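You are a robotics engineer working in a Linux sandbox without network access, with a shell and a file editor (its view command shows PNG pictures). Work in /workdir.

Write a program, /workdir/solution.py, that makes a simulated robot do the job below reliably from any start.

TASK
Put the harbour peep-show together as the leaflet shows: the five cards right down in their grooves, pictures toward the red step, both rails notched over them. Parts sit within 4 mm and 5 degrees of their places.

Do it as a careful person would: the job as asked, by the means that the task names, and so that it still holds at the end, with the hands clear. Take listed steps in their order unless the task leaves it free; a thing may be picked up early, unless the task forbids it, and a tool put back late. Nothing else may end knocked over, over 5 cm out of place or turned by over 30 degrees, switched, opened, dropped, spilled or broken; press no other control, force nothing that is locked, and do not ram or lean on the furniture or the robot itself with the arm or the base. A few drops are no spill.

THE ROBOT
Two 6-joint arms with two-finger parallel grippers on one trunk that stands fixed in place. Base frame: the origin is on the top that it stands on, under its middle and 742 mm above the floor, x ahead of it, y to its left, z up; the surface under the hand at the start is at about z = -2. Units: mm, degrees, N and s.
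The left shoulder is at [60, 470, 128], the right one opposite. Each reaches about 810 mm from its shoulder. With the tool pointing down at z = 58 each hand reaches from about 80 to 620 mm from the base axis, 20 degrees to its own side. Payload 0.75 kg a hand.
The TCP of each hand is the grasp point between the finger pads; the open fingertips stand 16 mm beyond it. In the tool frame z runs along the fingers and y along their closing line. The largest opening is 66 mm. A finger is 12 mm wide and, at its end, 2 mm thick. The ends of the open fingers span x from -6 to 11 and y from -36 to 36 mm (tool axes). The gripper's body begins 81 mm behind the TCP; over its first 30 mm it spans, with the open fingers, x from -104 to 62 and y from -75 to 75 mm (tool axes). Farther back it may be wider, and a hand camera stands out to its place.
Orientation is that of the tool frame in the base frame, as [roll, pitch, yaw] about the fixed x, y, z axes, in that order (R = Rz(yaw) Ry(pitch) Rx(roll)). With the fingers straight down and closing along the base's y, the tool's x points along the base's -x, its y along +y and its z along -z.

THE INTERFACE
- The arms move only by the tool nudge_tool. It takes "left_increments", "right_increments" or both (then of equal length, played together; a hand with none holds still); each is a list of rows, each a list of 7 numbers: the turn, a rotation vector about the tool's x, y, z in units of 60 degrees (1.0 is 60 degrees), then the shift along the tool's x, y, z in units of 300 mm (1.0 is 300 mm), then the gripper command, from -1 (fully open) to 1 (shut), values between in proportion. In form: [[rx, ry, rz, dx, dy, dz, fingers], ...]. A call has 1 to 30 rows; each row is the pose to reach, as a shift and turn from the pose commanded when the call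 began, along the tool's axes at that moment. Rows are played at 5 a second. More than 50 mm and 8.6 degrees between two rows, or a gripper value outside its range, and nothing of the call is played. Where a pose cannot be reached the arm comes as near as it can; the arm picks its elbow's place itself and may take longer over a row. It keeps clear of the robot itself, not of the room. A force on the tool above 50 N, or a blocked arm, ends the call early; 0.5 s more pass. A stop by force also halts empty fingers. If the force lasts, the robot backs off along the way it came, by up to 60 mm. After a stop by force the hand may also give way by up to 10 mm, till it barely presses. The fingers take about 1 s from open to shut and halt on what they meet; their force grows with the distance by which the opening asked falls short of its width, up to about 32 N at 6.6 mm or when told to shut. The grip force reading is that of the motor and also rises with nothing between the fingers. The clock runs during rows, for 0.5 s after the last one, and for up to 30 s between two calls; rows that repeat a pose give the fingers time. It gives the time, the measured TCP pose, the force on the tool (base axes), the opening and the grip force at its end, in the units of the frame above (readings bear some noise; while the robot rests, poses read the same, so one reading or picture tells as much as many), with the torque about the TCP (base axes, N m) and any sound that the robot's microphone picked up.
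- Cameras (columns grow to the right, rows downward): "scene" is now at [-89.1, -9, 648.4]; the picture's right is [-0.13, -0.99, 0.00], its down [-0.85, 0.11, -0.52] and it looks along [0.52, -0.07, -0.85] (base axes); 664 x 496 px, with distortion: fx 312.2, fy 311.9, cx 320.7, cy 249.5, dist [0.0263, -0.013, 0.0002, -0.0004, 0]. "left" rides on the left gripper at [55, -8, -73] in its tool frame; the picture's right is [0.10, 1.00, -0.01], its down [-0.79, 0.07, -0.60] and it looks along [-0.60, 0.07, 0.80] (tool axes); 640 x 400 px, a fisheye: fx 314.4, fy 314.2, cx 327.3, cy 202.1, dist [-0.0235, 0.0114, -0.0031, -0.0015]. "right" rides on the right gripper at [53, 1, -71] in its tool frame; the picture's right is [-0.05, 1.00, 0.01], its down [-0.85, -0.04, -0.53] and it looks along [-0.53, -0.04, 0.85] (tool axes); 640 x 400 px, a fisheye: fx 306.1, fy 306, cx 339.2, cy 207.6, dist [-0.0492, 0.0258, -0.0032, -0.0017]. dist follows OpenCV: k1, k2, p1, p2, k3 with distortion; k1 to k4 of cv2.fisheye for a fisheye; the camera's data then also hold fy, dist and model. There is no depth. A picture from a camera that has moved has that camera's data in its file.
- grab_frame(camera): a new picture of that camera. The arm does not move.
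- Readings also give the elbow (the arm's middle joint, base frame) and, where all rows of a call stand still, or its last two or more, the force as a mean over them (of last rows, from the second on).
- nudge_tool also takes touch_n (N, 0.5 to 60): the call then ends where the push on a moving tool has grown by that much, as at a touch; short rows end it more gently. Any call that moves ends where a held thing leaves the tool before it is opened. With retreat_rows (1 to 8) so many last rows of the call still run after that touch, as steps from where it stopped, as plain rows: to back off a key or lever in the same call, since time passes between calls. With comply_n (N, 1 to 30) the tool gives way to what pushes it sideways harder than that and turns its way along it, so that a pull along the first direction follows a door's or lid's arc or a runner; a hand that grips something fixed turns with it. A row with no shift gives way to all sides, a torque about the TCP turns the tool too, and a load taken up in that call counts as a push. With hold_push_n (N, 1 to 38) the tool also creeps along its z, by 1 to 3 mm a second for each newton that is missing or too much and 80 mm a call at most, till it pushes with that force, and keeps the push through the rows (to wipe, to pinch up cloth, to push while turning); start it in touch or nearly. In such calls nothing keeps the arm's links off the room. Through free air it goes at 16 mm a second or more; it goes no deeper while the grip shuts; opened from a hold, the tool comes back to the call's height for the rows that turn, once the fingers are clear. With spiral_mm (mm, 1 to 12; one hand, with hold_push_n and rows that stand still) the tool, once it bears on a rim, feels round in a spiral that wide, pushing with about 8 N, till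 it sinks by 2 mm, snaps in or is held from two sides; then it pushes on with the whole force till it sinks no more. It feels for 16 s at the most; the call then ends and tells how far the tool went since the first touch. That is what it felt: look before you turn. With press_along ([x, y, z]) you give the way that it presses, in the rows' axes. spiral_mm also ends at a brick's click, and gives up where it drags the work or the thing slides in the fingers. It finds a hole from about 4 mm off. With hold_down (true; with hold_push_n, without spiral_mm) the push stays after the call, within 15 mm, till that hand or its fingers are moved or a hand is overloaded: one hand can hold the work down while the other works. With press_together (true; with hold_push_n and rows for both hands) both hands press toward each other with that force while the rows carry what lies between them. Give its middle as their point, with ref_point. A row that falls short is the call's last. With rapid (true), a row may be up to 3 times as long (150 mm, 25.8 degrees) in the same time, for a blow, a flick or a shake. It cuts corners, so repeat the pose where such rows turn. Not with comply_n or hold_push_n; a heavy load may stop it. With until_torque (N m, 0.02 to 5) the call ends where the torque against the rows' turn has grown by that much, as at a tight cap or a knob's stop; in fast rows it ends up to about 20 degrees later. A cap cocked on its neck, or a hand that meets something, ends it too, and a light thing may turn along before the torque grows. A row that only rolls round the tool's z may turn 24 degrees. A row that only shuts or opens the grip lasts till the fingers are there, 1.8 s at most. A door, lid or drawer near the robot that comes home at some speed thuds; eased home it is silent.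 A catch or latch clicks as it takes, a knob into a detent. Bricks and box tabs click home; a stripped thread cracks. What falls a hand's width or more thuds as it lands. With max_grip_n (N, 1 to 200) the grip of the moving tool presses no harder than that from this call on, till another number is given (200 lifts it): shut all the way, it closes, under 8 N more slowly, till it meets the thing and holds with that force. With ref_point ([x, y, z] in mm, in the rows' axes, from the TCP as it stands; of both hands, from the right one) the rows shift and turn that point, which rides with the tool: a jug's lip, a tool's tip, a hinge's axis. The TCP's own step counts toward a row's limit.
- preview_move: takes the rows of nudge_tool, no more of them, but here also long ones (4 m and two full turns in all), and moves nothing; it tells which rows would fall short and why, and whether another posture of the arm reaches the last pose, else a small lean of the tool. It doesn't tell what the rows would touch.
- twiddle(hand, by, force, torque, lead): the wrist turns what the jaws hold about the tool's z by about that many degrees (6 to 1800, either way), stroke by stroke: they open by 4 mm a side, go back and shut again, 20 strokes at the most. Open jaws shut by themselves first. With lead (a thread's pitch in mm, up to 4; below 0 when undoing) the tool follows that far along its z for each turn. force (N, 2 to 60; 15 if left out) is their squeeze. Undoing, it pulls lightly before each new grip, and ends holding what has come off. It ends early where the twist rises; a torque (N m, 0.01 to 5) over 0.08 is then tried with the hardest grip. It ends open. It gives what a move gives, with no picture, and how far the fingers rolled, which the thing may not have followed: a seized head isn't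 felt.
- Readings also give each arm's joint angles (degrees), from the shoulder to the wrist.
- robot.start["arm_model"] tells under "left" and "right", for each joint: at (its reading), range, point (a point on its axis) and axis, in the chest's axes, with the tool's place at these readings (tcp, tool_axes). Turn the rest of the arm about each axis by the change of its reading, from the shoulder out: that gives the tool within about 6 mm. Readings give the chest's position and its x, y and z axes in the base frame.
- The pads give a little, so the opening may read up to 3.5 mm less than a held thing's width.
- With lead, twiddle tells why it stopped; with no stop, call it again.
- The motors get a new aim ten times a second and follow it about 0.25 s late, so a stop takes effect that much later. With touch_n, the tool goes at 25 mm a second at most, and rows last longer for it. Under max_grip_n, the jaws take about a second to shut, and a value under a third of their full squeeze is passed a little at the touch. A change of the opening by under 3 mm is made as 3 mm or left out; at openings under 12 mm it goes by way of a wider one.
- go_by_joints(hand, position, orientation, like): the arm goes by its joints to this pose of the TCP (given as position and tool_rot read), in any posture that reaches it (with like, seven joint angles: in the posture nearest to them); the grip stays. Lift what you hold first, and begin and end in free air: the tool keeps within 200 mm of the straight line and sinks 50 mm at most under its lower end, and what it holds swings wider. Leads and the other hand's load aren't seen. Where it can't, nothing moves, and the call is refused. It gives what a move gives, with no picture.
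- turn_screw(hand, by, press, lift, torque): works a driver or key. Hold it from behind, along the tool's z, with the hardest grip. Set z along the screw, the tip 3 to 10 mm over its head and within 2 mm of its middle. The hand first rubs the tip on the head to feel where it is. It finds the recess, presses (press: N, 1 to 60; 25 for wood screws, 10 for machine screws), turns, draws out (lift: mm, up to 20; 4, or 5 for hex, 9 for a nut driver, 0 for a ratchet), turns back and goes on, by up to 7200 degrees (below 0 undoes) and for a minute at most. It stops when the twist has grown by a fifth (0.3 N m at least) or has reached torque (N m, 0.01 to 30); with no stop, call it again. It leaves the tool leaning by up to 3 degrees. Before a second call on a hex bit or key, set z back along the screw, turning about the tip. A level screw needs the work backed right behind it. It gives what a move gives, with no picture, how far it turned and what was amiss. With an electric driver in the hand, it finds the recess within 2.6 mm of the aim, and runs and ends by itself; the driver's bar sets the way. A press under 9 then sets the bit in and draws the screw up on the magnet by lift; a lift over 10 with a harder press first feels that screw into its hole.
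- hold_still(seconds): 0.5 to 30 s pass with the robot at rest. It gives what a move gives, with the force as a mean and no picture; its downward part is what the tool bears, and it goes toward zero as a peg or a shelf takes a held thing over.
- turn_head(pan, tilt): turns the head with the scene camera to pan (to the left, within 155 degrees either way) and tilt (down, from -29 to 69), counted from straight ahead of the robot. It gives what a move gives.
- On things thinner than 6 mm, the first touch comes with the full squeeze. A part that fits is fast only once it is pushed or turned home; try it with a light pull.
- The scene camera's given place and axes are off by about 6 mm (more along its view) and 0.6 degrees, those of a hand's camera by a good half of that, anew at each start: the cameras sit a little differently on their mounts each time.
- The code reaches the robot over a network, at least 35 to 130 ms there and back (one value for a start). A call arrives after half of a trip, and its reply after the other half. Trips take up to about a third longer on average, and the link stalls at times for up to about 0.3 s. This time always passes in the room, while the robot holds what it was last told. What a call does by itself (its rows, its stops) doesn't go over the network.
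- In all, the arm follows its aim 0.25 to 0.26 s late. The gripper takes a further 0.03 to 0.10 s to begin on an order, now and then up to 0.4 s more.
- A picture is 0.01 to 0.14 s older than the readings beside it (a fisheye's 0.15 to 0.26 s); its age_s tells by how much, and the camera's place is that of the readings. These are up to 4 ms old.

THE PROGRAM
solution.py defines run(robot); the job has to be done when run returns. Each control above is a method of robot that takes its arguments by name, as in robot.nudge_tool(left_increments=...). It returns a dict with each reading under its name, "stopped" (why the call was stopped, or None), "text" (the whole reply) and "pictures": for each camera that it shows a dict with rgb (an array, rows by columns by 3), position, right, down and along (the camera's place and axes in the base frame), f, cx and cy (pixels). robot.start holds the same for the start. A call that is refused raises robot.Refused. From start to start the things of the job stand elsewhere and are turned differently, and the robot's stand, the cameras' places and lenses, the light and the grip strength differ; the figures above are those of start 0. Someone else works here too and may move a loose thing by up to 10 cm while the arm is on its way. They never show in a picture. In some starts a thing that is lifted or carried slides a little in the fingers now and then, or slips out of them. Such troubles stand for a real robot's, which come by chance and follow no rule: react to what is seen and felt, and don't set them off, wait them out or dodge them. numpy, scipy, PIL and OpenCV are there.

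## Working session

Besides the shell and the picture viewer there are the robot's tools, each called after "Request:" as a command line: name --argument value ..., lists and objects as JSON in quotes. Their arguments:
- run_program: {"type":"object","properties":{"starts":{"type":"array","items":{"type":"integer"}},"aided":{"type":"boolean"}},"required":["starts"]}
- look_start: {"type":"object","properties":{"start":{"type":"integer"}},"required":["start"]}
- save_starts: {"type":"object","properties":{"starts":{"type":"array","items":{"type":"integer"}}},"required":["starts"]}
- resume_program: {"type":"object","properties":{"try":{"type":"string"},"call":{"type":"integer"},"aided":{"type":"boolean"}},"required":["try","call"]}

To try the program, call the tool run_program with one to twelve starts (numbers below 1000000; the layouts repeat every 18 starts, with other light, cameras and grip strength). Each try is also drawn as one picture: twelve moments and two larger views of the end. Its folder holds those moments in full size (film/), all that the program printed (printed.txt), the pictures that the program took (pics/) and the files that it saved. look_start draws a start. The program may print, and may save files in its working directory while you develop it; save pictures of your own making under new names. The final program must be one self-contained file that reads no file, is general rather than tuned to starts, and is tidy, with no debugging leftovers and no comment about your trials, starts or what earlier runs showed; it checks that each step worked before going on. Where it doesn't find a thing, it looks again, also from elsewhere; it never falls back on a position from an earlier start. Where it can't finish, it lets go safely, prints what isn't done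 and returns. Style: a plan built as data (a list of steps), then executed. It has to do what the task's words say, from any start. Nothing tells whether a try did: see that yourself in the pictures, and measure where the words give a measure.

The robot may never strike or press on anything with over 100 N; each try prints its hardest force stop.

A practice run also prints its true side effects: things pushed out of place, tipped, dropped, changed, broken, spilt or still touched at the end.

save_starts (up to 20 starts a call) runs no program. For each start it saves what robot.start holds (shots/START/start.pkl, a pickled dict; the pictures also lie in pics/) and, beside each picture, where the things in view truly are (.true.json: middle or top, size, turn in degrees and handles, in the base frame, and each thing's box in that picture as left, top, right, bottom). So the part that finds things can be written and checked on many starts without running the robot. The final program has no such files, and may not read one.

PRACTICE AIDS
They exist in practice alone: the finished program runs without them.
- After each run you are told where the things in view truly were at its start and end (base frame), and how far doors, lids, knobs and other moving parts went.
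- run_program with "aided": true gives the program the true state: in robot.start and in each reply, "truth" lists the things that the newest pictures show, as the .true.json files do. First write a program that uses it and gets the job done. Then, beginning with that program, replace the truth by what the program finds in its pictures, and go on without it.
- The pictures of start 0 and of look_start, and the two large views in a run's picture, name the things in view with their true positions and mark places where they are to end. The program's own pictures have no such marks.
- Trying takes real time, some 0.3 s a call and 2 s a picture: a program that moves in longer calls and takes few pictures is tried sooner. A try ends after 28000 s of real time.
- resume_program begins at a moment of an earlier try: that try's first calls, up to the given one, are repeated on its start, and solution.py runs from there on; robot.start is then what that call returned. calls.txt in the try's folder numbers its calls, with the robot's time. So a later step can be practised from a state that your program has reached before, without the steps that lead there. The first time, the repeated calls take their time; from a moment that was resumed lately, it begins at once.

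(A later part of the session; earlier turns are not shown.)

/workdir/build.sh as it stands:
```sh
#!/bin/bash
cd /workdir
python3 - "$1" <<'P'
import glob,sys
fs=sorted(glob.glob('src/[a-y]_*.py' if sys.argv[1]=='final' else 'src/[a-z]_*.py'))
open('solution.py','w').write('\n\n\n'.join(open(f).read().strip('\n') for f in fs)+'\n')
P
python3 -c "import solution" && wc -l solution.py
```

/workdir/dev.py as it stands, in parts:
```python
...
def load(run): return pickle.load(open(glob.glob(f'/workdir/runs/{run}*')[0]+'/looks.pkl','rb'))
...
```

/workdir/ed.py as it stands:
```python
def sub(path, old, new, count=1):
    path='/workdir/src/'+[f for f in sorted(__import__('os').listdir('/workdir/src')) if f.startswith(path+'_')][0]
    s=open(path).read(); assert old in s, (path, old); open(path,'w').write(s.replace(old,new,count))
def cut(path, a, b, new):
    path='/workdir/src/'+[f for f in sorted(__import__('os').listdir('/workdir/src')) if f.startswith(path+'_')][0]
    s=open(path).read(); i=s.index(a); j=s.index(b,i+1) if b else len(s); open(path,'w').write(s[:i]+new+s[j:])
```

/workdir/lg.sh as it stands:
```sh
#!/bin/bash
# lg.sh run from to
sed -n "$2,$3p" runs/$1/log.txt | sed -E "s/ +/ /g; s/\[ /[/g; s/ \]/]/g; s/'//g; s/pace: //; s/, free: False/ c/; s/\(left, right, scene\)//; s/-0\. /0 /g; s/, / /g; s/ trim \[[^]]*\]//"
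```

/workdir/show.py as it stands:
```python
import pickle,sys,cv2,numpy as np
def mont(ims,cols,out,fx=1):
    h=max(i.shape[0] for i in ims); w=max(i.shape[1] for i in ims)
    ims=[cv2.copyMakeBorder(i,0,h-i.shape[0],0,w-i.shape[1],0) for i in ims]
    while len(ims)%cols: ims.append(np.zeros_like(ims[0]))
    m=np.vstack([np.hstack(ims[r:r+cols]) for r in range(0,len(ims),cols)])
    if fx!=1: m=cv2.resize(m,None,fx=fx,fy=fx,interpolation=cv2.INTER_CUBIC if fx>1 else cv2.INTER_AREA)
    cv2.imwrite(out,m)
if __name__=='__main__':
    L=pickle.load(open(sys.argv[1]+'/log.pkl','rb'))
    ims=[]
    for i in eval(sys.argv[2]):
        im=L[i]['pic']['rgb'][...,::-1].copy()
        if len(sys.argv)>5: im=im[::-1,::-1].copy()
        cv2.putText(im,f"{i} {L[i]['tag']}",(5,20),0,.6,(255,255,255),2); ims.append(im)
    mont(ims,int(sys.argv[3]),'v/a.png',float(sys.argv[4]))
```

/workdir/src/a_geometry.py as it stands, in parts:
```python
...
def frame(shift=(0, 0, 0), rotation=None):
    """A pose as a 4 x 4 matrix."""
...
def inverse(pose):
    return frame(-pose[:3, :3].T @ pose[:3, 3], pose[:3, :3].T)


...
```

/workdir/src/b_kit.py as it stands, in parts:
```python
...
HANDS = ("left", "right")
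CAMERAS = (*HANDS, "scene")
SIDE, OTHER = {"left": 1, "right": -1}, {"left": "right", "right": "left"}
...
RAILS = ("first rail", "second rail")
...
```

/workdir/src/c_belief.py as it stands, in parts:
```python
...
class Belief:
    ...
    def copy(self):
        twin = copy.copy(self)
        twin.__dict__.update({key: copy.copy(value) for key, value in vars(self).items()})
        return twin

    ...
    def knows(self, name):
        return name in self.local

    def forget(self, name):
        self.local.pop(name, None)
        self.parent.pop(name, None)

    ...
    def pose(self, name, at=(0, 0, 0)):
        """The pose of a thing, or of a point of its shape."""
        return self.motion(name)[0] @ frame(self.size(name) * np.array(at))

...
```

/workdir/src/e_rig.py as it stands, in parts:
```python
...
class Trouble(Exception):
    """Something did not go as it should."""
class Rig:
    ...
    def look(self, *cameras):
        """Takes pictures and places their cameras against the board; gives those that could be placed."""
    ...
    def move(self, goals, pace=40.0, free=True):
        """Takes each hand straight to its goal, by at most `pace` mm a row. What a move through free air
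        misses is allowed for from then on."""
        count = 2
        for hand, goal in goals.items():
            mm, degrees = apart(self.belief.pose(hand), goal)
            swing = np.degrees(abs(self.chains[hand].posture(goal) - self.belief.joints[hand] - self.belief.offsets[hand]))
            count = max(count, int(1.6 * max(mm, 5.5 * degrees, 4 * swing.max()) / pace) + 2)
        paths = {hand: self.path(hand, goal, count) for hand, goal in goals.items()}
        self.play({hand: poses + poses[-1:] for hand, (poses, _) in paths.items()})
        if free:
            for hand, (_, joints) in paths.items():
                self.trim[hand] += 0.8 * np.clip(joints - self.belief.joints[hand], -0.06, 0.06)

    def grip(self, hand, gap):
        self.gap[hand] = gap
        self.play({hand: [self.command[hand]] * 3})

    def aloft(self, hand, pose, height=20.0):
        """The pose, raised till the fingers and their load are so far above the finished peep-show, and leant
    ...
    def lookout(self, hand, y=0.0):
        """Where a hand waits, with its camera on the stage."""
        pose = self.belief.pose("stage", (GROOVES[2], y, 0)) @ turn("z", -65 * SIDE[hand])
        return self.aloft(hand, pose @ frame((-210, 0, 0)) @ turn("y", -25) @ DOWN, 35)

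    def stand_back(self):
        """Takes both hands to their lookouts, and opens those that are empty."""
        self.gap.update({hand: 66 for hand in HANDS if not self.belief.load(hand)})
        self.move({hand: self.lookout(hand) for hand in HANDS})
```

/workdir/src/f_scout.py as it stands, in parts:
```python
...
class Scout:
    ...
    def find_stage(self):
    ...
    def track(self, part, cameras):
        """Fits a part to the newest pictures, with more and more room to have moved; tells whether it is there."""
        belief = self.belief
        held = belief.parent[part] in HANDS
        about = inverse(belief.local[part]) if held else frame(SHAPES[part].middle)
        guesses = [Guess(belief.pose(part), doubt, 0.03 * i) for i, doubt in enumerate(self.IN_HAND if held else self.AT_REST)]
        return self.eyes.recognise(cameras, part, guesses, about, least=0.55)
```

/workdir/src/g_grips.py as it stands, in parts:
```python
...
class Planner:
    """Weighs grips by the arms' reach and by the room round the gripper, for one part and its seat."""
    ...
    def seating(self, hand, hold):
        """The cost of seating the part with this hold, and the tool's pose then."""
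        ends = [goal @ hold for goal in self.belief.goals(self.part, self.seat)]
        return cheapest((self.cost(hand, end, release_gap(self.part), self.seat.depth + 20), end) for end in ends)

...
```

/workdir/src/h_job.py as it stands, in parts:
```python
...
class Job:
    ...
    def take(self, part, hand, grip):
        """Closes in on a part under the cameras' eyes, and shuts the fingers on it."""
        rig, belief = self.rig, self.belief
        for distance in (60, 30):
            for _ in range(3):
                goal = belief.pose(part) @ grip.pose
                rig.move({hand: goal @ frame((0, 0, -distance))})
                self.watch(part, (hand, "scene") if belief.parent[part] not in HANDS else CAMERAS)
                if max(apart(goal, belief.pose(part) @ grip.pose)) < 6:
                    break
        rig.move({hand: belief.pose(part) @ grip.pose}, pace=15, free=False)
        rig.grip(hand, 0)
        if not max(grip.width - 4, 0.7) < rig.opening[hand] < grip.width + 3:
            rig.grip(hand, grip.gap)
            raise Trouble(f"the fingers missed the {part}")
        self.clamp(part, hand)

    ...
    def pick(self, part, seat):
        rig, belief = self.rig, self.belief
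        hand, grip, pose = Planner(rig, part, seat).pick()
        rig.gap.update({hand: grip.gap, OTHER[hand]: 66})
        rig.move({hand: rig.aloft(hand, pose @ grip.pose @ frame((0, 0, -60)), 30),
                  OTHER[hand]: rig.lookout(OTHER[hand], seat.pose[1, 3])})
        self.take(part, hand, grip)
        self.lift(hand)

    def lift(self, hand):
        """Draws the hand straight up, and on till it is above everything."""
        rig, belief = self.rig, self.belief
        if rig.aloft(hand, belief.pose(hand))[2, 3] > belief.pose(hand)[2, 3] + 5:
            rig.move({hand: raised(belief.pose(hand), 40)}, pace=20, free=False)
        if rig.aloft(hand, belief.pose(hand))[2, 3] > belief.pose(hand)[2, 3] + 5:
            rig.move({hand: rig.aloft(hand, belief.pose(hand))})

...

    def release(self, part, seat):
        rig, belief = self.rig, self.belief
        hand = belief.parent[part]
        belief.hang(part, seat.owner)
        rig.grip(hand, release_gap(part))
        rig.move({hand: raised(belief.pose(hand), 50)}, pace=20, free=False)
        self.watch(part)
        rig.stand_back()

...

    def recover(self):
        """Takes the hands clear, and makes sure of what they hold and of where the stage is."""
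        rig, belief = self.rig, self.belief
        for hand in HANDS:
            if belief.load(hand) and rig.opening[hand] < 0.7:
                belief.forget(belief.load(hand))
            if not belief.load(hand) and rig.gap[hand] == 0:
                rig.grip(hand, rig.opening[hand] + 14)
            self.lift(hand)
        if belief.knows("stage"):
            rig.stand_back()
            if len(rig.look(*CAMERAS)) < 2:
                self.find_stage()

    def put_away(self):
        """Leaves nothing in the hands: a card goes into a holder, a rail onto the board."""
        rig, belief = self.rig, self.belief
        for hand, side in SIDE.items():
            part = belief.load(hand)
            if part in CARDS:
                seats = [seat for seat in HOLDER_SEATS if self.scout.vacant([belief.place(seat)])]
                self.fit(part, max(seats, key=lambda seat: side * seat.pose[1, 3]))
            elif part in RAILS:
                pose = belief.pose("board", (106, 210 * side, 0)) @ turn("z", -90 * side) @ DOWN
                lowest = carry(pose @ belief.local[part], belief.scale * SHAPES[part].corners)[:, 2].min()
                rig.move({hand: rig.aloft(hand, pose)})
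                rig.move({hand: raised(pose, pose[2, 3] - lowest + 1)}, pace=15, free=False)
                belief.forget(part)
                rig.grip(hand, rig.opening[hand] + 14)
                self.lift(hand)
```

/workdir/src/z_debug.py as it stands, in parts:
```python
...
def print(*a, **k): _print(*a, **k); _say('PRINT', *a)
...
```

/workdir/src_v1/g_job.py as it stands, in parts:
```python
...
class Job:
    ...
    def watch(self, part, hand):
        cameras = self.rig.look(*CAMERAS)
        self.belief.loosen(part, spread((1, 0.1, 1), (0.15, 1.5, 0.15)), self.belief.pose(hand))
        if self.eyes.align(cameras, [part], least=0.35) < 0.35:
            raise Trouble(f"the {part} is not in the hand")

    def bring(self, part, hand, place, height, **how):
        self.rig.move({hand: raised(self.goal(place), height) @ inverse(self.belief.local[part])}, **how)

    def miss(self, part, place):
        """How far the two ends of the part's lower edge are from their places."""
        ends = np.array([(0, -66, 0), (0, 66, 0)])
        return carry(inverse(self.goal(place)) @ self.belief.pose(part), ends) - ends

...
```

```bash
cd /workdir && cat > f7.py <<'E'
from dev import *
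runs=['010_start3','010_start6','010_start10','010_start15']
Ms=[load(r)['moves'] for r in runs]
PLAY=np.array([0.15,1.1,0.38,0.14,0.22,0.14])
def seqs():
    for M in Ms:
        for h in HANDS:
            m=[x for x in M if x['h']==h and x['free'] is not None]
            yield [(np.degrees(x['q']-x['q0']),np.degrees(x['cmd']-x['q']),x['slack'],x['free'],x['load']) for x in m]
def simple(gb,gs):
    R=[]
    for s in seqs():
        c=np.array([0,-.5,0,0,0,0.])
        for d,e,sl,free,load_ in s:
            r=e-c-PLAY*sl; small=abs(d).max()<3
            if small and load_: R.append(np.where(d*sl>.1,r,np.nan))
            if free: c+=(gs if small else gb)*r
    return np.sqrt(np.nanmean(np.square(R),0)), np.sum(~np.isnan(R),0)
def kf(qc,qw,q0,sig,cens=False):
    R=[]
    for s in seqs():
        x=np.array([[0,-.5,0,0,0,0.],PLAY]).T.copy(); P=np.array([np.diag([.4**2,(.25*p)**2]) for p in PLAY])
        for d,e,sl,free,load_ in s:
            m=min(np.linalg.norm(d)/30,1)
            P[:,0,0]+=qc**2*m+q0**2; P[:,1,1]+=(qw*PLAY)**2*m
            H=np.c_[np.ones(6),sl]; r=e-(H*x).sum(1); small=abs(d).max()<3
            if small and load_: R.append(np.where(d*sl>.1,r,np.nan))
            if free:
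                PH=np.einsum('jab,jb->ja',P,H); K=PH/((PH*H).sum(1)+sig**2)[:,None]
                if cens: K*=((d*sl>.1)|(r*sl>0))[:,None]
                x+=K*r[:,None]; P-=K[:,:,None]*PH[:,None,:]
    return np.sqrt(np.nanmean(np.square(R),0))
for g in ((.8,.8),(.8,.5),(.8,.3),(.5,.5),(.5,.3),(.3,.3)): print(g,*simple(*g))
for a in ((.3,.2,.03,.2),(.3,.1,.03,.2),(.5,.2,.1,.2),(.3,.3,.1,.2),(.2,.2,.05,.2),(.3,0,.05,.2),(.5,.4,.05,.2)): print(a,kf(*a),kf(*a,True))
E
python3 f7.py
```

```text
(0.8, 0.8) [0.1  0.2  0.38 0.17 0.33 0.17] [122 176 359 186 376 210]
(0.8, 0.5) [0.09 0.22 0.39 0.17 0.32 0.17] [122 176 359 186 376 210]
(0.8, 0.3) [0.09 0.24 0.4  0.17 0.32 0.17] [122 176 359 186 376 210]
(0.5, 0.5) [0.1  0.24 0.37 0.17 0.31 0.16] [122 176 359 186 376 210]
(0.5, 0.3) [0.1  0.26 0.38 0.18 0.3  0.16] [122 176 359 186 376 210]
(0.3, 0.3) [0.11 0.29 0.37 0.2  0.29 0.17] [122 176 359 186 376 210]
(0.3, 0.2, 0.03, 0.2) [0.1  0.36 0.39 0.16 0.32 0.17] [0.1  0.37 0.39 0.16 0.32 0.17]
(0.3, 0.1, 0.03, 0.2) [0.09 0.34 0.38 0.16 0.32 0.16] [0.09 0.34 0.38 0.16 0.32 0.17]
(0.5, 0.2, 0.1, 0.2) [0.09 0.34 0.39 0.17 0.33 0.17] [0.09 0.34 0.39 0.17 0.33 0.17]
(0.3, 0.3, 0.1, 0.2) [0.1  0.38 0.39 0.17 0.33 0.17] [0.1  0.38 0.39 0.17 0.33 0.17]
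(0.2, 0.2, 0.05, 0.2) [0.1  0.38 0.38 0.17 0.32 0.17] [0.1  0.39 0.38 0.17 0.32 0.17]
(0.3, 0, 0.05, 0.2) [0.09 0.41 0.38 0.16 0.31 0.16] [0.09 0.41 0.38 0.16 0.32 0.16]
(0.5, 0.4, 0.05, 0.2) [0.1  0.37 0.39 0.17 0.33 0.17] [0.1  0.38 0.39 0.17 0.33 0.17]
```

```bash
cd /workdir && cat ed.py && python3 - <<'E'
from ed import *
cut('h','    def bring(','    def release(','''    def bring(self, part, seat, height, aside=(0, 0), pace=8.0):
        """Takes the held part to this height over its seat; gives how far from that it seems to have got."""
        offset = (*aside, height)
        goal = self.goal(part, seat) @ frame(offset) @ inverse(self.belief.local[part])
        self.rig.move({self.belief.parent[part]: goal}, pace=pace, free=height > self.belief.scale * seat.depth + 2)
        return self.miss(part, seat) - offset

    def enter(self, part, seat):
        """Feels the held part into the mouth of its seat, and backs off whenever it strays or stays behind."""
        rim = self.belief.scale * seat.depth
        for _ in range(6):
            self.bring(part, seat, rim + 7)
            self.watch(part)
            for height in (3, -0.5, -3.5, -7):
                error = self.bring(part, seat, rim + height)
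                if height + error[:, 2].max() < -4:
                    self.watch(part)
                    if self.miss(part, seat)[:, 2].max() < rim - 2.5:
                        return
                if abs(error[:, :2]).max() > 1.8 - 0.2 * min(height, 0) or error[:, 2].mean() > 3.5:
                    break
        raise Trouble(f"the {part} catches on the rim of its seat")

    def lower(self, part, seat):
        """Eases the held part right down by short steps, with a nudge to one side if it sticks."""
        for aside in ((0, 0), (0, 0), (1.5, 0), (-1.5, 0), (0, 1.5), (0, -1.5)):
            start = max(self.miss(part, seat)[:, 2].mean(), 0)
            for height in np.linspace(start, -seat.press, int((start + seat.press) / 6) + 2)[1:]:
                if self.bring(part, seat, height, aside)[:, 2].mean() > 5:
                    break
            self.watch(part)
            if self.miss(part, seat)[:, 2].max() < 3:
                return
        raise Trouble(f"the {part} does not go right down")

    def insert(self, part, seat):
        """Carries the held part over its seat, lines it up and eases it home."""
        rig, belief = self.rig, self.belief
        hand = belief.parent[part]
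        rig.gap[OTHER[hand]] = 66
        end = Planner(rig, part, seat).seating(hand, inverse(belief.local[part]))[1]
        rig.move({hand: rig.aloft(hand, end), OTHER[hand]: rig.lookout(OTHER[hand], np.clip(seat.pose[1, 3], -55, 55))})
        self.watch(part)
        self.bring(part, seat, belief.scale * seat.depth + 20, pace=25)
        self.watch(part)
        self.enter(part, seat)
        self.lower(part, seat)

''')
sub('h','''        if not max(grip.width - 4, 0.7) < rig.opening[hand] < grip.width + 3:''','''        if not grip.width - 4 < rig.opening[hand] < grip.width + 3:''')
sub('h','''        self.take(part, hand, grip)
        self.lift(hand)
''','''        self.take(part, hand, grip)
        self.lift(hand)
        self.watch(part, (hand, "scene"))
''')
cut('h','    def recover(','    def put_away(','''    def recover(self):
        """Takes the hands clear, and makes sure of what they hold and of where the stage is."""
        rig, belief = self.rig, self.belief
        for hand in HANDS:
            if not belief.load(hand) and rig.gap[hand] == 0:
                rig.grip(hand, rig.opening[hand] + 14)
            self.lift(hand)
        if not belief.knows("stage"):
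            return
        rig.stand_back()
        if len(rig.look(*CAMERAS)) < 2:
            self.find_stage()
        for hand in HANDS:
            part = belief.load(hand)
            if part and rig.opening[hand] < 1.2 and (part in RAILS or not self.scout.track(part, CAMERAS)):
                belief.forget(part)

''')
sub('e','self.trim[hand] += 0.8 *','self.trim[hand] += 0.7 *')
E
./build.sh
```

```text
def sub(path, old, new, count=1):
    path='/workdir/src/'+[f for f in sorted(__import__('os').listdir('/workdir/src')) if f.startswith(path+'_')][0]
    s=open(path).read(); assert old in s, (path, old); open(path,'w').write(s.replace(old,new,count))
def cut(path, a, b, new):
    path='/workdir/src/'+[f for f in sorted(__import__('os').listdir('/workdir/src')) if f.startswith(path+'_')][0]
    s=open(path).read(); i=s.index(a); j=s.index(b,i+1) if b else len(s); open(path,'w').write(s[:i]+new+s[j:])
1527 solution.py
```

Request:
run_program --starts '[21,27,29,30,31,32,34,35,36,37]'

```text
start 21: the program ran to its end; ended at 411 s after 382 calls; force stops 0; side effects: none; picture: runs/012_start21/film.png
truly, at the start (base frame, mm): yellow sky card middle [450.0, -294.0, 67.0], turned -91.0 degrees; green hills card middle [262.0, 126.0, 58.0], turned -91.0 degrees; red houses card middle [455.0, 133.0, 61.0], turned -91.0 degrees; blue boat card middle [343.0, -283.0, 63.0], turned -91.0 degrees; purple curtain card middle [360.0, 108.0, 67.0], turned -91.0 degrees; notched rail middle [282.0, -304.0, 25.0], turned -179.0 degrees; notched rail middle [133.0, -273.0, 12.0], turned -59.0 degrees; grooved stage middle [297.0, -84.0, 35.0], turned -91.0 degrees; peep-show board middle [356.0, -85.0, 17.0], turned -91.0 degrees; peep-show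 leaflet middle [626.0, -88.0, 131.0], turned -91.0 degrees; yellow t-shirt middle [377.0, -712.0, 35.0], its own corners (two of the hem, then the upper outer ends) [[315.0, -716.0, 4.0], [369.0, -717.0, 5.0], [409.0, -814.0, 4.0], [325.0, -641.0, 4.0]], the middle of its top edge [469.0, -726.0, 7.0], 20% lying open; round brush middle [775.0, -206.0, 247.0], turned -2.0 degrees; round brush middle [805.0, -251.0, 254.0], turned -2.0 degrees; shirt tray middle [373.0, -725.0, 29.0], turned -91.0 degrees; grey stoneware pot middle [812.0, -212.0, 196.0], turned -2.0 degrees; round brush middle [818.0, -176.0, 239.0], turned -2.0 degrees
truly, at the end (base frame, mm): yellow sky card middle [357.0, -85.0, 78.0], turned -90.0 degrees; green hills card middle [330.0, -82.0, 69.0], turned -90.0 degrees; red houses card middle [303.0, -83.0, 72.0], turned -91.0 degrees; blue boat card middle [276.0, -84.0, 74.0], turned -90.0 degrees; purple curtain card middle [249.0, -84.0, 78.0], turned -90.0 degrees; notched rail middle [303.0, -134.0, 130.0], turned 90.0 degrees; notched rail middle [303.0, -34.0, 130.0], turned -90.0 degrees; grooved stage middle [297.0, -84.0, 35.0], turned -90.0 degrees; peep-show board middle [356.0, -85.0, 17.0], turned -91.0 degrees
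yel 1.0 0.4 1.3; gre 0.2 1.0 1.3; red 0.4 0.2 1.3; blu 0.4 0.6 0.4; pur 0.3 0.4 0.8; sec 0.4 0.5 0.4; fir 1.0 0.4 0.3; The peep-show is together.
cpu 77 looks 81

start 27: the program ran to its end; ended at 423 s after 385 calls; force stops 0; side effects: none; picture: runs/012_start27/film.png
truly, at the start (base frame, mm): yellow sky card middle [388.0, -208.0, 58.0], turned -86.0 degrees; green hills card middle [164.0, 191.0, 49.0], turned -86.0 degrees; red houses card middle [355.0, 215.0, 52.0], turned -86.0 degrees; blue boat card middle [282.0, -207.0, 54.0], turned -86.0 degrees; purple curtain card middle [260.0, 181.0, 58.0], turned -86.0 degrees; notched rail middle [212.0, -239.0, 17.0], turned 13.0 degrees; notched rail middle [84.0, -191.0, 4.0], turned -22.0 degrees; peep-show board middle [276.0, -10.0, 9.0], turned -86.0 degrees; grooved stage middle [218.0, -14.0, 27.0], turned -86.0 degrees; peep-show leaflet middle [553.0, 15.0, 123.0], turned -85.0 degrees; round brush middle [709.0, -70.0, 228.0], turned -1.0 degrees; sap green pigment jar middle [731.0, 140.0, 184.0], turned 139.0 degrees; round brush middle [737.0, -109.0, 235.0], turned -1.0 degrees; grey stoneware pot middle [742.0, -75.0, 182.0], turned -1.0 degrees; round brush middle [747.0, -42.0, 221.0], turned -1.0 degrees; round brush middle [774.0, -79.0, 214.0], turned -1.0 degrees
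truly, at the end (base frame, mm): yellow sky card middle [277.0, -10.0, 70.0], turned -85.0 degrees; green hills card middle [250.0, -9.0, 61.0], turned -85.0 degrees; red houses card middle [224.0, -12.0, 64.0], turned -85.0 degrees; blue boat card middle [197.0, -16.0, 66.0], turned -86.0 degrees; purple curtain card middle [170.0, -18.0, 70.0], turned -85.0 degrees; notched rail middle [228.0, -63.0, 121.0], turned 94.0 degrees; notched rail middle [219.0, 36.0, 121.0], turned 95.0 degrees; grooved stage middle [218.0, -14.0, 27.0], turned -86.0 degrees; peep-show board middle [276.0, -10.0, 9.0], turned -86.0 degrees
yel 0.6 0.3 2.2; gre 0.4 0.9 0.8; red 0.1 0.0 1.4; blu 0.5 0.9 0.3; pur 0.2 0.0 1.5; fir 0.2 0.8 0.4; sec 0.3 0.0 0.5; The peep-show is together.
cpu 86 looks 82

start 29: the program ran to its end; ended at 374 s after 362 calls; force stops 0; side effects: none; picture: runs/012_start29/film.png
truly, at the start (base frame, mm): yellow sky card middle [422.0, -229.0, 62.0], turned -89.0 degrees; green hills card middle [232.0, 169.0, 54.0], turned -89.0 degrees; red houses card middle [418.0, 179.0, 57.0], turned -89.0 degrees; blue boat card middle [320.0, -221.0, 59.0], turned -89.0 degrees; purple curtain card middle [324.0, 153.0, 63.0], turned -89.0 degrees; notched rail middle [243.0, -217.0, 23.0], turned 3.0 degrees; notched rail middle [123.0, -255.0, 10.0], turned 160.0 degrees; grooved stage middle [271.0, -32.0, 32.0], turned -89.0 degrees; peep-show board middle [327.0, -31.0, 15.0], turned -89.0 degrees; peep-show leaflet middle [594.0, -99.0, 130.0], turned -89.0 degrees
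truly, at the end (base frame, mm): yellow sky card middle [328.0, -31.0, 74.0], turned -89.0 degrees; green hills card middle [302.0, -29.0, 65.0], turned -89.0 degrees; red houses card middle [276.0, -30.0, 68.0], turned -89.0 degrees; blue boat card middle [250.0, -32.0, 70.0], turned -89.0 degrees; purple curtain card middle [224.0, -32.0, 74.0], turned -90.0 degrees; notched rail middle [277.0, -80.0, 123.0], turned 90.0 degrees; notched rail middle [276.0, 17.0, 123.0], turned -89.0 degrees; grooved stage middle [271.0, -32.0, 32.0], turned -89.0 degrees; peep-show board middle [327.0, -31.0, 15.0], turned -89.0 degrees; peep-show leaflet middle [594.0, -99.0, 130.0], turned -89.0 degrees
yel 1.2 1.8 1.1; gre 0.5 0.0 0.7; red 0.5 0.6 1.1; blu 0.5 0.0 0.8; pur 0.6 0.0 0.7; sec 0.4 0.3 0.6; fir 1.4 0.0 0.5; The peep-show is together.
cpu 73 looks 77

start 30: the program ran to its end; ended at 420 s after 398 calls; force stops 0; side effects: none; picture: runs/012_start30/film.png
truly, at the start (base frame, mm): yellow sky card middle [394.0, -225.0, 63.0], turned -85.0 degrees; green hills card middle [174.0, 164.0, 54.0], turned -85.0 degrees; red houses card middle [360.0, 189.0, 57.0], turned -85.0 degrees; blue boat card middle [291.0, -224.0, 59.0], turned -85.0 degrees; purple curtain card middle [270.0, 156.0, 63.0], turned -85.0 degrees; notched rail middle [227.0, -255.0, 23.0], turned -164.0 degrees; notched rail middle [128.0, -265.0, 18.0], turned 72.0 degrees; peep-show board middle [284.0, -31.0, 15.0], turned -85.0 degrees; grooved stage middle [227.0, -36.0, 32.0], turned -85.0 degrees; peep-show leaflet middle [553.0, -9.0, 129.0], turned -85.0 degrees; round brush middle [719.0, -142.0, 236.0], turned 17.0 degrees
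truly, at the end (base frame, mm): yellow sky card middle [286.0, -32.0, 74.0], turned -85.0 degrees; green hills card middle [259.0, -32.0, 65.0], turned -85.0 degrees; red houses card middle [233.0, -35.0, 68.0], turned -85.0 degrees; blue boat card middle [207.0, -39.0, 70.0], turned -85.0 degrees; purple curtain card middle [181.0, -41.0, 74.0], turned -85.0 degrees; notched rail middle [237.0, -85.0, 124.0], turned 95.0 degrees; notched rail middle [229.0, 13.0, 124.0], turned -85.0 degrees; grooved stage middle [227.0, -37.0, 32.0], turned -85.0 degrees; peep-show board middle [284.0, -31.0, 15.0], turned -85.0 degrees
yel 1.2 0.5 1.5; gre 0.9 0.0 0.6; Could not put card 3 into its groove: the red is not where it was.
red 0.8 0.3 1.2; blu 0.2 0.1 0.7; pur 0.3 0.2 0.7; fir 0.2 0.5 0.5; sec 0.8 0.6 0.6; The peep-show is together.
cpu 82 looks 84

start 31: the program ran to its end; ended at 404 s after 368 calls; force stops 0; side effects: none; picture: runs/012_start31/film.png
truly, at the start (base frame, mm): yellow sky card middle [423.0, -270.0, 68.0], turned -97.0 degrees; green hills card middle [278.0, 176.0, 59.0], turned -97.0 degrees; red houses card middle [475.0, 162.0, 62.0], turned -97.0 degrees; blue boat card middle [317.0, -248.0, 64.0], turned -97.0 degrees; purple curtain card middle [375.0, 147.0, 68.0], turned -97.0 degrees; notched rail middle [264.0, -258.0, 26.0], turned 160.0 degrees; notched rail middle [130.0, -194.0, 20.0], turned 126.0 degrees; grooved stage middle [291.0, -41.0, 36.0], turned -97.0 degrees; peep-show board middle [350.0, -48.0, 18.0], turned -97.0 degrees; peep-show leaflet middle [618.0, -80.0, 132.0], turned -97.0 degrees
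truly, at the end (base frame, mm): yellow sky card middle [351.0, -49.0, 80.0], turned -97.0 degrees; green hills card middle [324.0, -44.0, 71.0], turned -97.0 degrees; red houses card middle [296.0, -41.0, 74.0], turned -97.0 degrees; blue boat card middle [269.0, -40.0, 76.0], turned -97.0 degrees; purple curtain card middle [242.0, -36.0, 80.0], turned -97.0 degrees; notched rail middle [290.0, -94.0, 133.0], turned 83.0 degrees; notched rail middle [302.0, 8.0, 133.0], turned -97.0 degrees; grooved stage middle [291.0, -42.0, 36.0], turned -97.0 degrees; peep-show board middle [350.0, -48.0, 18.0], turned -97.0 degrees
yel 0.4 0.2 1.4; gre 0.1 0.0 0.9; red 0.4 0.7 1.1; blu 0.4 0.0 1.1; pur 0.5 0.1 0.5; sec 0.7 0.1 0.3; fir 0.2 0.0 0.7; The peep-show is together.
cpu 79 looks 79

start 32: the program ran to its end; ended at 405 s after 381 calls; force stops 0; side effects: none; picture: runs/012_start32/film.png
truly, at the start (base frame, mm): yellow sky card middle [377.0, -266.0, 63.0], turned -92.0 degrees; green hills card middle [200.0, 156.0, 54.0], turned -92.0 degrees; red houses card middle [392.0, 158.0, 57.0], turned -92.0 degrees; blue boat card middle [272.0, -253.0, 59.0], turned -92.0 degrees; purple curtain card middle [294.0, 136.0, 63.0], turned -92.0 degrees; notched rail middle [198.0, -276.0, 22.0], turned 169.0 degrees; notched rail middle [82.0, -276.0, 16.0], turned 76.0 degrees; peep-show board middle [288.0, -56.0, 14.0], turned -92.0 degrees; grooved stage middle [230.0, -54.0, 32.0], turned -92.0 degrees; peep-show leaflet middle [558.0, -66.0, 128.0], turned -92.0 degrees; round brush middle [768.0, -234.0, 252.0], turned -52.0 degrees; round brush middle [782.0, -181.0, 244.0], turned -52.0 degrees; grey stoneware pot middle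 [802.0, -214.0, 193.0], turned -52.0 degrees; round brush middle [820.0, -244.0, 229.0], turned -52.0 degrees; yellow t-shirt middle [295.0, -683.0, 32.0], its own corners (two of the hem, then the upper outer ends) [[233.0, -686.0, 1.0], [287.0, -688.0, 1.0], [325.0, -786.0, 1.0], [244.0, -611.0, 1.0]], the middle of its top edge [386.0, -700.0, 4.0], 20% lying open; round brush middle [834.0, -195.0, 237.0], turned -52.0 degrees
truly, at the end (base frame, mm): yellow sky card middle [290.0, -56.0, 74.0], turned -92.0 degrees; green hills card middle [262.0, -52.0, 66.0], turned -92.0 degrees; red houses card middle [236.0, -52.0, 69.0], turned -92.0 degrees; blue boat card middle [209.0, -53.0, 71.0], turned -92.0 degrees; purple curtain card middle [182.0, -52.0, 74.0], turned -92.0 degrees; notched rail middle [234.0, -103.0, 126.0], turned -92.0 degrees; notched rail middle [238.0, -4.0, 126.0], turned 88.0 degrees; grooved stage middle [230.0, -54.0, 32.0], turned -92.0 degrees; peep-show board middle [288.0, -56.0, 14.0], turned -92.0 degrees
yel 1.3 1.1 1.6; gre 0.2 0.3 0.7; red 0.2 0.6 0.7; blu 0.1 0.3 0.4; pur 0.3 0.4 0.7; sec 1.1 0.0 0.3; fir 0.8 0.0 0.4; The peep-show is together.
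cpu 87 looks 81

start 34: the program ran to its end; ended at 358 s after 366 calls; force stops 0; side effects: none; picture: runs/012_start34/film.png
truly, at the start (base frame, mm): yellow sky card middle [401.0, -198.0, 61.0], turned -87.0 degrees; green hills card middle [187.0, 209.0, 53.0], turned -87.0 degrees; red houses card middle [379.0, 227.0, 56.0], turned -87.0 degrees; blue boat card middle [295.0, -194.0, 58.0], turned -87.0 degrees; purple curtain card middle [285.0, 197.0, 61.0], turned -87.0 degrees; notched rail middle [249.0, -195.0, 20.0], turned 179.0 degrees; notched rail middle [166.0, -171.0, 20.0], turned 151.0 degrees; grooved stage middle [235.0, 1.0, 30.0], turned -87.0 degrees; peep-show board middle [294.0, 4.0, 12.0], turned -87.0 degrees; peep-show leaflet middle [569.0, -55.0, 126.0], turned -86.0 degrees; round brush middle [723.0, -112.0, 231.0], turned -32.0 degrees; round brush middle [727.0, -161.0, 238.0], turned -32.0 degrees; grey stoneware pot middle [749.0, -134.0, 185.0], turned -32.0 degrees; sap green pigment jar middle [736.0, 160.0, 184.0], turned 163.0 degrees; round brush middle [771.0, -109.0, 224.0], turned -32.0 degrees; round brush middle [774.0, -154.0, 217.0], turned -32.0 degrees
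truly, at the end (base frame, mm): yellow sky card middle [295.0, 4.0, 73.0], turned -87.0 degrees; green hills card middle [268.0, 5.0, 64.0], turned -87.0 degrees; red houses card middle [241.0, 3.0, 67.0], turned -87.0 degrees; blue boat card middle [214.0, 0.0, 69.0], turned -87.0 degrees; purple curtain card middle [188.0, -2.0, 73.0], turned -87.0 degrees; notched rail middle [239.0, 51.0, 124.0], turned 93.0 degrees; notched rail middle [244.0, -49.0, 125.0], turned 93.0 degrees; grooved stage middle [235.0, 1.0, 30.0], turned -87.0 degrees; peep-show board middle [294.0, 4.0, 12.0], turned -87.0 degrees; peep-show leaflet middle [569.0, -55.0, 126.0], turned -86.0 degrees
yel 0.7 1.3 1.6; gre 0.4 0.8 0.6; red 0.3 0.1 0.6; blu 0.4 0.6 0.8; pur 0.1 0.8 0.4; fir 0.5 0.2 0.4; sec 0.4 0.3 0.3; The peep-show is together.
cpu 72 looks 79

start 35: the program ran to its end; ended at 385 s after 374 calls; force stops 0; side effects: none; picture: runs/012_start35/film.png
truly, at the start (base frame, mm): yellow sky card middle [443.0, -230.0, 65.0], turned -85.0 degrees; green hills card middle [206.0, 177.0, 56.0], turned -85.0 degrees; red houses card middle [401.0, 205.0, 59.0], turned -85.0 degrees; blue boat card middle [334.0, -230.0, 62.0], turned -85.0 degrees; purple curtain card middle [304.0, 169.0, 65.0], turned -85.0 degrees; notched rail middle [282.0, -250.0, 23.0], turned 2.0 degrees; notched rail middle [170.0, -242.0, 20.0], turned -115.0 degrees; grooved stage middle [265.0, -33.0, 33.0], turned -85.0 degrees; peep-show board middle [325.0, -28.0, 15.0], turned -85.0 degrees; peep-show leaflet middle [593.0, -2.0, 129.0], turned -85.0 degrees
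truly, at the end (base frame, mm): yellow sky card middle [326.0, -28.0, 77.0], turned -85.0 degrees; green hills card middle [298.0, -28.0, 68.0], turned -85.0 degrees; red houses card middle [271.0, -32.0, 71.0], turned -85.0 degrees; blue boat card middle [243.0, -36.0, 73.0], turned -85.0 degrees; purple curtain card middle [216.0, -39.0, 77.0], turned -85.0 degrees; notched rail middle [276.0, -84.0, 130.0], turned -84.0 degrees; notched rail middle [266.0, 18.0, 130.0], turned -84.0 degrees; grooved stage middle [265.0, -34.0, 33.0], turned -85.0 degrees; peep-show board middle [325.0, -28.0, 15.0], turned -85.0 degrees
yel 0.1 1.9 1.2; gre 0.3 0.4 1.2; red 0.4 0.0 1.5; blu 1.0 0.3 1.1; pur 0.4 1.1 1.2; fir 0.8 0.5 0.5; sec 1.1 0.4 1.0; The peep-show is together.
cpu 77 looks 78

start 36: the program ran to its end; ended at 383 s after 380 calls; force stops 0; side effects: none; picture: runs/012_start36/film.png
truly, at the start (base frame, mm): yellow sky card middle [402.0, -212.0, 65.0], turned -85.0 degrees; green hills card middle [175.0, 179.0, 56.0], turned -85.0 degrees; red houses card middle [363.0, 206.0, 59.0], turned -85.0 degrees; blue boat card middle [297.0, -212.0, 61.0], turned -85.0 degrees; purple curtain card middle [270.0, 171.0, 65.0], turned -85.0 degrees; notched rail middle [248.0, -230.0, 24.0], turned -19.0 degrees; notched rail middle [142.0, -235.0, 22.0], turned -117.0 degrees; peep-show board middle [289.0, -18.0, 16.0], turned -85.0 degrees; grooved stage middle [231.0, -23.0, 34.0], turned -85.0 degrees; peep-show leaflet middle [558.0, 6.0, 131.0], turned -87.0 degrees; round brush middle [758.0, -48.0, 238.0], turned 48.0 degrees; round brush middle [753.0, -101.0, 246.0], turned 48.0 degrees
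truly, at the end (base frame, mm): yellow sky card middle [289.0, -18.0, 76.0], turned -85.0 degrees; green hills card middle [262.0, -18.0, 68.0], turned -85.0 degrees; red houses card middle [236.0, -21.0, 70.0], turned -85.0 degrees; blue boat card middle [210.0, -25.0, 73.0], turned -85.0 degrees; purple curtain card middle [183.0, -27.0, 76.0], turned -85.0 degrees; notched rail middle [241.0, -72.0, 127.0], turned -85.0 degrees; notched rail middle [232.0, 26.0, 127.0], turned -85.0 degrees; grooved stage middle [231.0, -24.0, 34.0], turned -85.0 degrees; peep-show board middle [289.0, -18.0, 16.0], turned -85.0 degrees
yel 0.3 0.6 1.4; gre 0.2 0.2 1.4; red 0.8 0.4 1.8; blu 0.1 0.7 0.4; pur 0.2 0.4 1.1; fir 0.6 0.1 0.2; sec 0.9 0.1 0.5; The peep-show is together.
cpu 76 looks 81

start 37: the program ran to its end; ended at 396 s after 365 calls; force stops 0; side effects: none; picture: runs/012_start37/film.png
truly, at the start (base frame, mm): yellow sky card middle [409.0, -236.0, 63.0], turned -89.0 degrees; green hills card middle [208.0, 174.0, 55.0], turned -89.0 degrees; red houses card middle [399.0, 187.0, 57.0], turned -89.0 degrees; blue boat card middle [303.0, -229.0, 59.0], turned -89.0 degrees; purple curtain card middle [303.0, 159.0, 63.0], turned -89.0 degrees; notched rail middle [206.0, -202.0, 22.0], turned 144.0 degrees; notched rail middle [108.0, -237.0, 9.0], turned -38.0 degrees; grooved stage middle [250.0, -34.0, 32.0], turned -89.0 degrees; peep-show board middle [308.0, -32.0, 14.0], turned -89.0 degrees; peep-show leaflet middle [576.0, -51.0, 129.0], turned -89.0 degrees
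truly, at the end (base frame, mm): yellow sky card middle [309.0, -31.0, 75.0], turned -89.0 degrees; green hills card middle [282.0, -30.0, 66.0], turned -89.0 degrees; red houses card middle [256.0, -31.0, 69.0], turned -89.0 degrees; blue boat card middle [229.0, -33.0, 71.0], turned -89.0 degrees; purple curtain card middle [202.0, -34.0, 75.0], turned -89.0 degrees; notched rail middle [257.0, -82.0, 126.0], turned 91.0 degrees; notched rail middle [254.0, 18.0, 126.0], turned 91.0 degrees; grooved stage middle [250.0, -33.0, 32.0], turned -89.0 degrees; peep-show board middle [308.0, -32.0, 14.0], turned -89.0 degrees
yel 0.6 0.4 1.2; gre 0.2 0.3 0.5; red 0.7 0.1 0.9; blu 0.4 0.8 0.6; pur 0.3 0.5 1.0; fir 0.8 0.4 0.4; sec 1.3 0.3 0.3; The peep-show is together.
cpu 69 looks 78
```

```bash
cd /workdir && n=$(grep -n "Could not" runs/012_start30/log.txt | cut -d: -f1); ./lg.sh 012_start30 $((n-14)) $((n+16)) | cut -c1-150; grep -h '!!' runs/012*/log.txt | head
```

```text
 miss red [[0.6 -1.2 51.4] [0.2 -1.2 51.6]]
 mv t153 l [237. -42. 157.] err [1.2 -0.2 0.3] [0.3 0.1 0.3] F [4.0 -11.1 1.5] o 2.3 {8.0 free: np.True_}
 LOOK 34  | r:r 1.00 0.0 | l:s 0.92 0.9 | r:s 0.86 0.0 | s:s 0.87 0.1
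 al red 0.87 [0.1 0.4 0.2 0.1 0 0.1]
 al red 0.87 [0.1 0.5 0.2 0.2 0 0.1]
 al red 0.87 [0.1 0.4 0.3 0.1 -0.1 0.2]
 miss red [[1.6 1.3 39.0] [0.8 1.3 40.2]]
 mv t156 l [237. -42. 153.] err [0.6 0.2 0.] [0. -0.1 -0.1] F [5.0 -9.4 2.6] o 2.3 {8.0 free: np.True_}
 mv t157 l [237. -42. 149.] err [0.2 0.1 -2.] [-0.1 0 -0.1] F [2.8 -7.8 2.0] o 2.3 {8.0 free: np.False_}
 mv t158 l [237. -42. 146.] err [-0.3 0. -1.8] [-0.1 0.1 0.] F [1.8 -2.6 7.0] o 2.3 {8.0 free: np.False_}
 LOOK 35  | r:r 1.00 0.0 | l:s 0.94 0.5 | r:s 0.86 0.2 | s:s 0.87 0.2
 al red 0.46 [0.9 -0.4 -0.9 -0.2 -0.6 -0.2]
 al red 0.54 [2.4 -0.8 -1.2 -0.7 -2.1 0.2]
 al red 0.53 [2.3 -0.5 -0.7 -0.3 -2.5 0.4]
PRINT Could not put card 3 into its groove: the red is not where it was.
 mv t161 l [237. -42. 184.] err [-0.6 0.1 -1.1] [0.1 0. -0.3] F [-3.5 10.4 -4.1] o 2.3 {20 c}
 mv t163 l [236. -42. 258.] err [-1.3 -0.1 -0.3] [0. 0.1 -0.4] F [-3.7 11.4 -6.0] o 2.3 
 mv t166 l [135. 146. 283.] err [-1.7 2. 4.7] [-1.3 -0.2 0.] F [0.9 -5.1 2.8] o 2.3 
 mv t166 r [162. -234. 186.] err [-0.2 -1.2 3.3] [0.2 -0.1 0.1] F [1.0 1.4 -4.3] o 65.7 
 LOOK 36  | r:r 0.99 0.0 | l:s 0.87 1.1 | r:s 0.85 0.4 | s:s 0.86 0.1
INSERT red
 mv t170 l [237. -42. 259.] err [2.3 -0.9 -6.3] [0.7 0.2 -0.1] F [-4.4 11.1 -5.4] o 2.3 
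 mv t170 r [162. -234. 186.] err [0.5 1.9 -2.6] [-0.1 0.2 0.1] F [-0.6 -0.8 1.7] o 65.7 
 LOOK 37  | r:r 1.00 0.0 | l:s 0.93 0.5 | r:s 0.86 0.8 | s:s 0.86 0.1
 al red 0.94 [0.7 -1.5 0.9 -0.7 -0.5 0.]
 miss red [[5.0 -9.1 141.2] [5.3 -9.6 130.2]]
 mv t173 l [237. -42. 169.] err [1. 0.1 -1.4] [-0.1 -0.2 -0.] F [1.5 -1.5 3.2] o 2.3 {25 free: np.True_}
 LOOK 38  | r:r 0.99 0.0 | l:s 0.91 0.4 | r:s 0.85 0.1 | s:s 0.86 0.1
 al red 0.94 [0.2 0.3 0. 0.2 -0.2 -0.1]
 miss red [[1.2 -0.1 50.7] [1.7 -0.1 51.0]]
 mv t175 l [237. -42. 156.] err [0.3 0.4 -0.8] [0.3 0. -0.1] F [3.7 -10.1 1.9] o 2.3 {8.0 free: np.True_}
```

View /workdir/runs/012_start30/film.png

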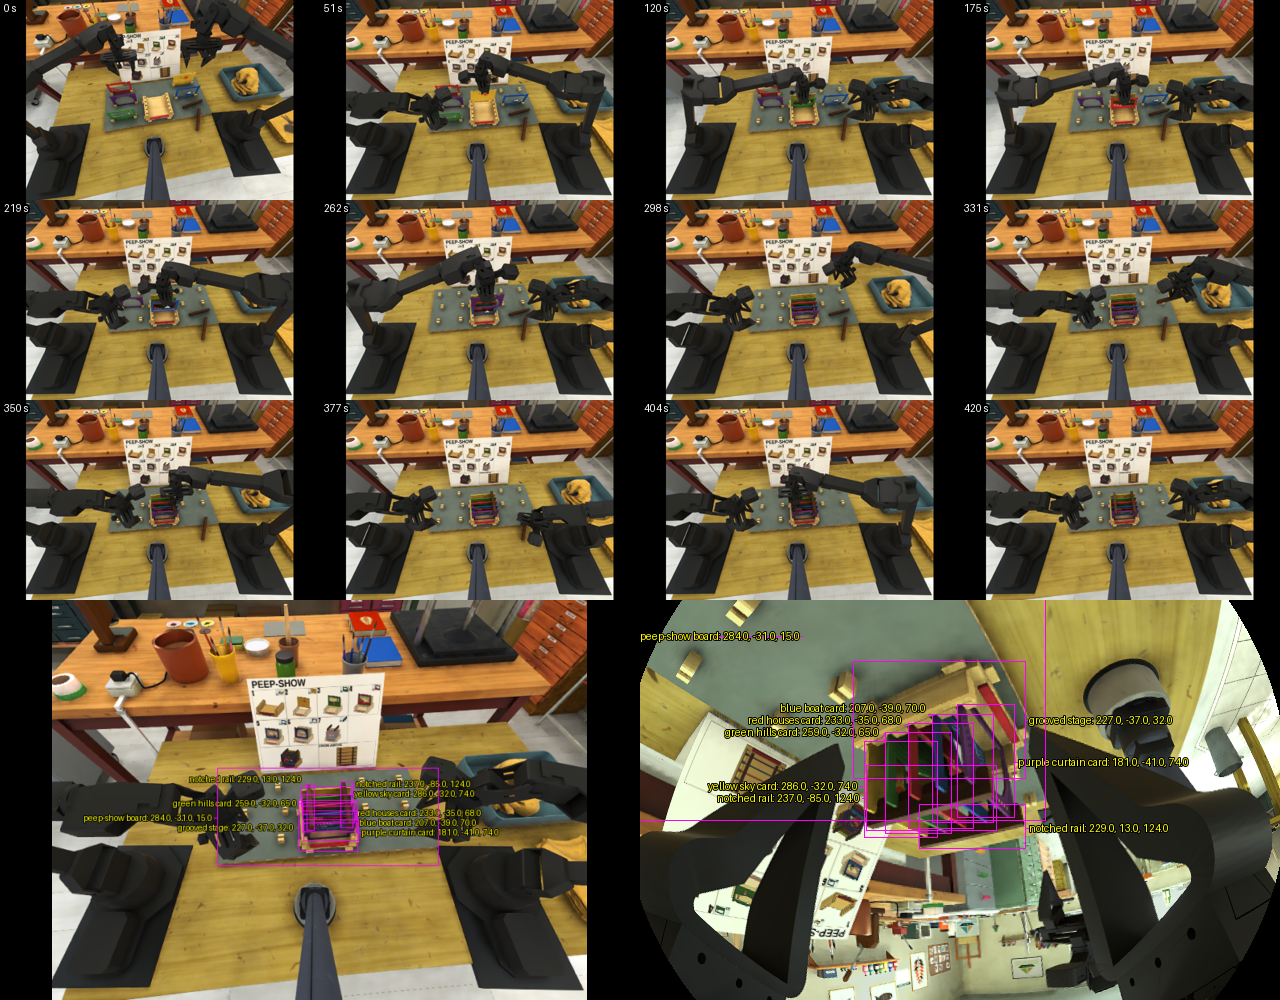

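```bash
cd /workdir && cat vw.py && python3 vw.py 012_start30 "34r 35r 34l 35l" 3 2 n red
```

```text
# vw.py run "51l 51r 55s" zoom cols [o] [part]
from dev import *
D=load(sys.argv[1]); f=float(sys.argv[3]); ims=[]; ov=len(sys.argv)>5 and sys.argv[5]=='o'; part=sys.argv[6] if len(sys.argv)>6 else None
for w in sys.argv[2].split():
    k=int(w[:-1]); c=dict(l='left',r='right',s='scene')[w[-1]]; E=revive(D,k,ov)
    im=overlay(E,c,f) if ov else raw(E,c,f)
    if part:
        P=E.belief.pose(part,E.shapes[part].corners.mean(0))[:3,3]; uv=E.pictures[c].project(carry(inverse(E.belief.pose(c+' camera')),P))
        if c!='scene': uv=E.pictures[c].size-uv
        im=cv2.getRectSubPix(im,(640,440),tuple(map(float,uv*f)))
    cv2.putText(im,w,(5,20),0,.7,(255,255,255),2); ims.append(im)
mont(ims,int(sys.argv[4]),'v/a.png')
```

View /workdir/v/a.png

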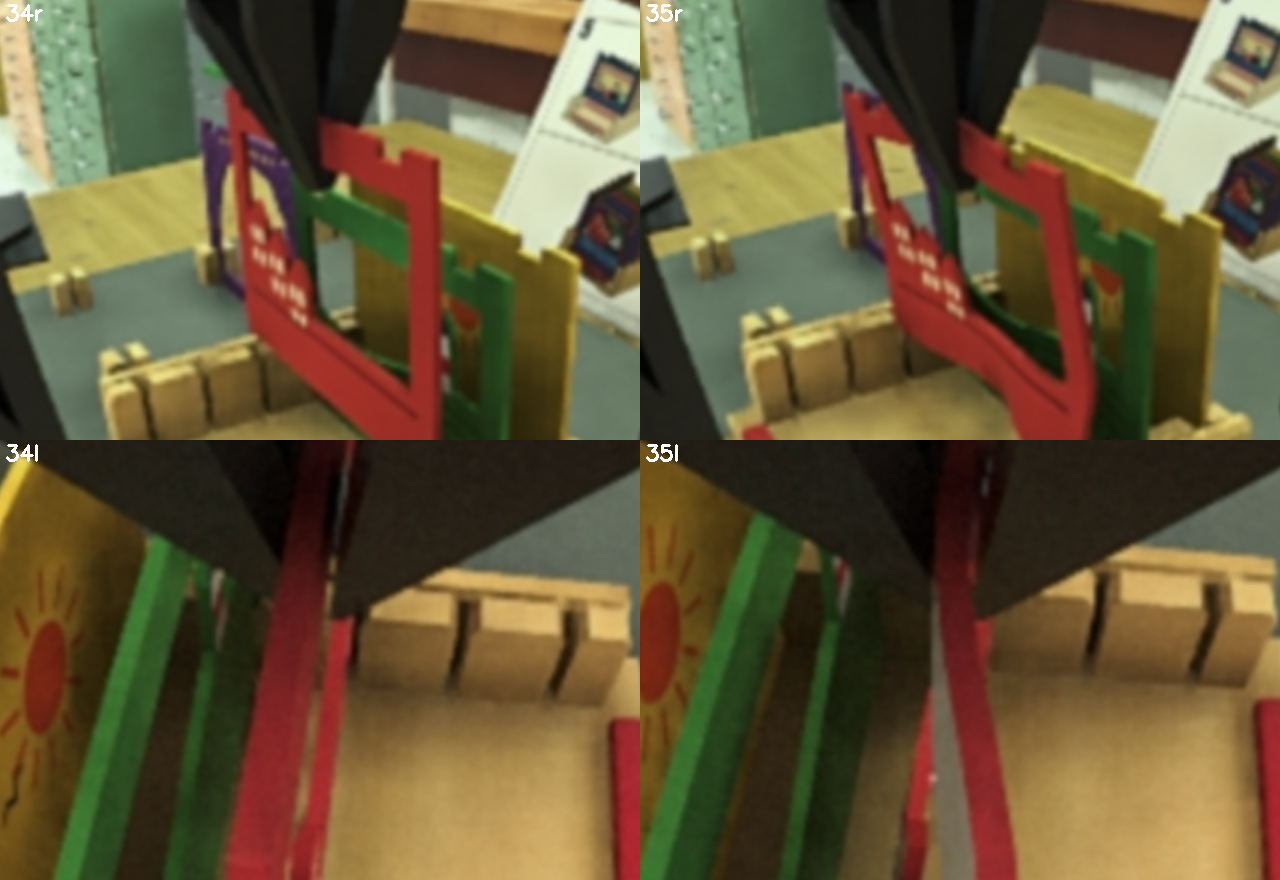

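```bash
cd /workdir && cat > f8.py <<'E'
import re,glob,sys,numpy as np
num=lambda s:[float(x) for x in re.findall(r'-?\d+\.?\d*',s)]
for f in sorted(glob.glob(f'runs/{sys.argv[1]}*/log.txt')):
    part=None; seq=[]
    def flush():
        if part and 'rail' not in part and seq and max(s[3][2] for s in seq[:3])>float(sys.argv[2]):
            print(f[9:-8],part[:3],seq[0][0],' | '.join(f"e{s[1]} r{s[2]} F{s[3]}".replace(',','') for s in seq[:3]))
    for l in open(f):
        if l.startswith('INSERT'): flush(); part=l[7:].strip(); seq=[]; done=False
        elif part and 'np.False_' in l and not done:
            g=re.findall(r'\[([^]]*)\]',l); seq.append((l.split()[2],num(g[1]),num(g[2]),num(g[3])))
        elif 'LOOK' in l and seq: done=True
    flush()
E
python3 f8.py 012 4.0
```

```text
start30 red l e[0.2 0.1 -2.0] r[-0.1 -0.0 -0.1] F[2.8 -7.8 2.0] | e[-0.3 0.0 -1.8] r[-0.1 0.1 0.0] F[1.8 -2.6 7.0]
start32 pur l e[-0.6 0.6 -0.3] r[-0.1 -0.1 0.0] F[1.8 -11.2 1.2] | e[0.1 -1.0 1.8] r[-0.6 -0.0 0.1] F[0.1 -1.5 2.6] | e[0.0 1.0 -1.5] r[-0.1 -0.1 0.0] F[0.3 -5.0 4.4]
start37 pur l e[-0.8 0.5 -3.2] r[-0.1 0.1 0.0] F[1.0 -4.1 4.1] | e[-0.8 0.5 -0.2] r[-0.1 0.1 -0.1] F[-1.0 1.9 0.7] | e[-0.0 0.8 1.0] r[-0.1 -0.1 0.1] F[0.9 -1.9 3.0]
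```

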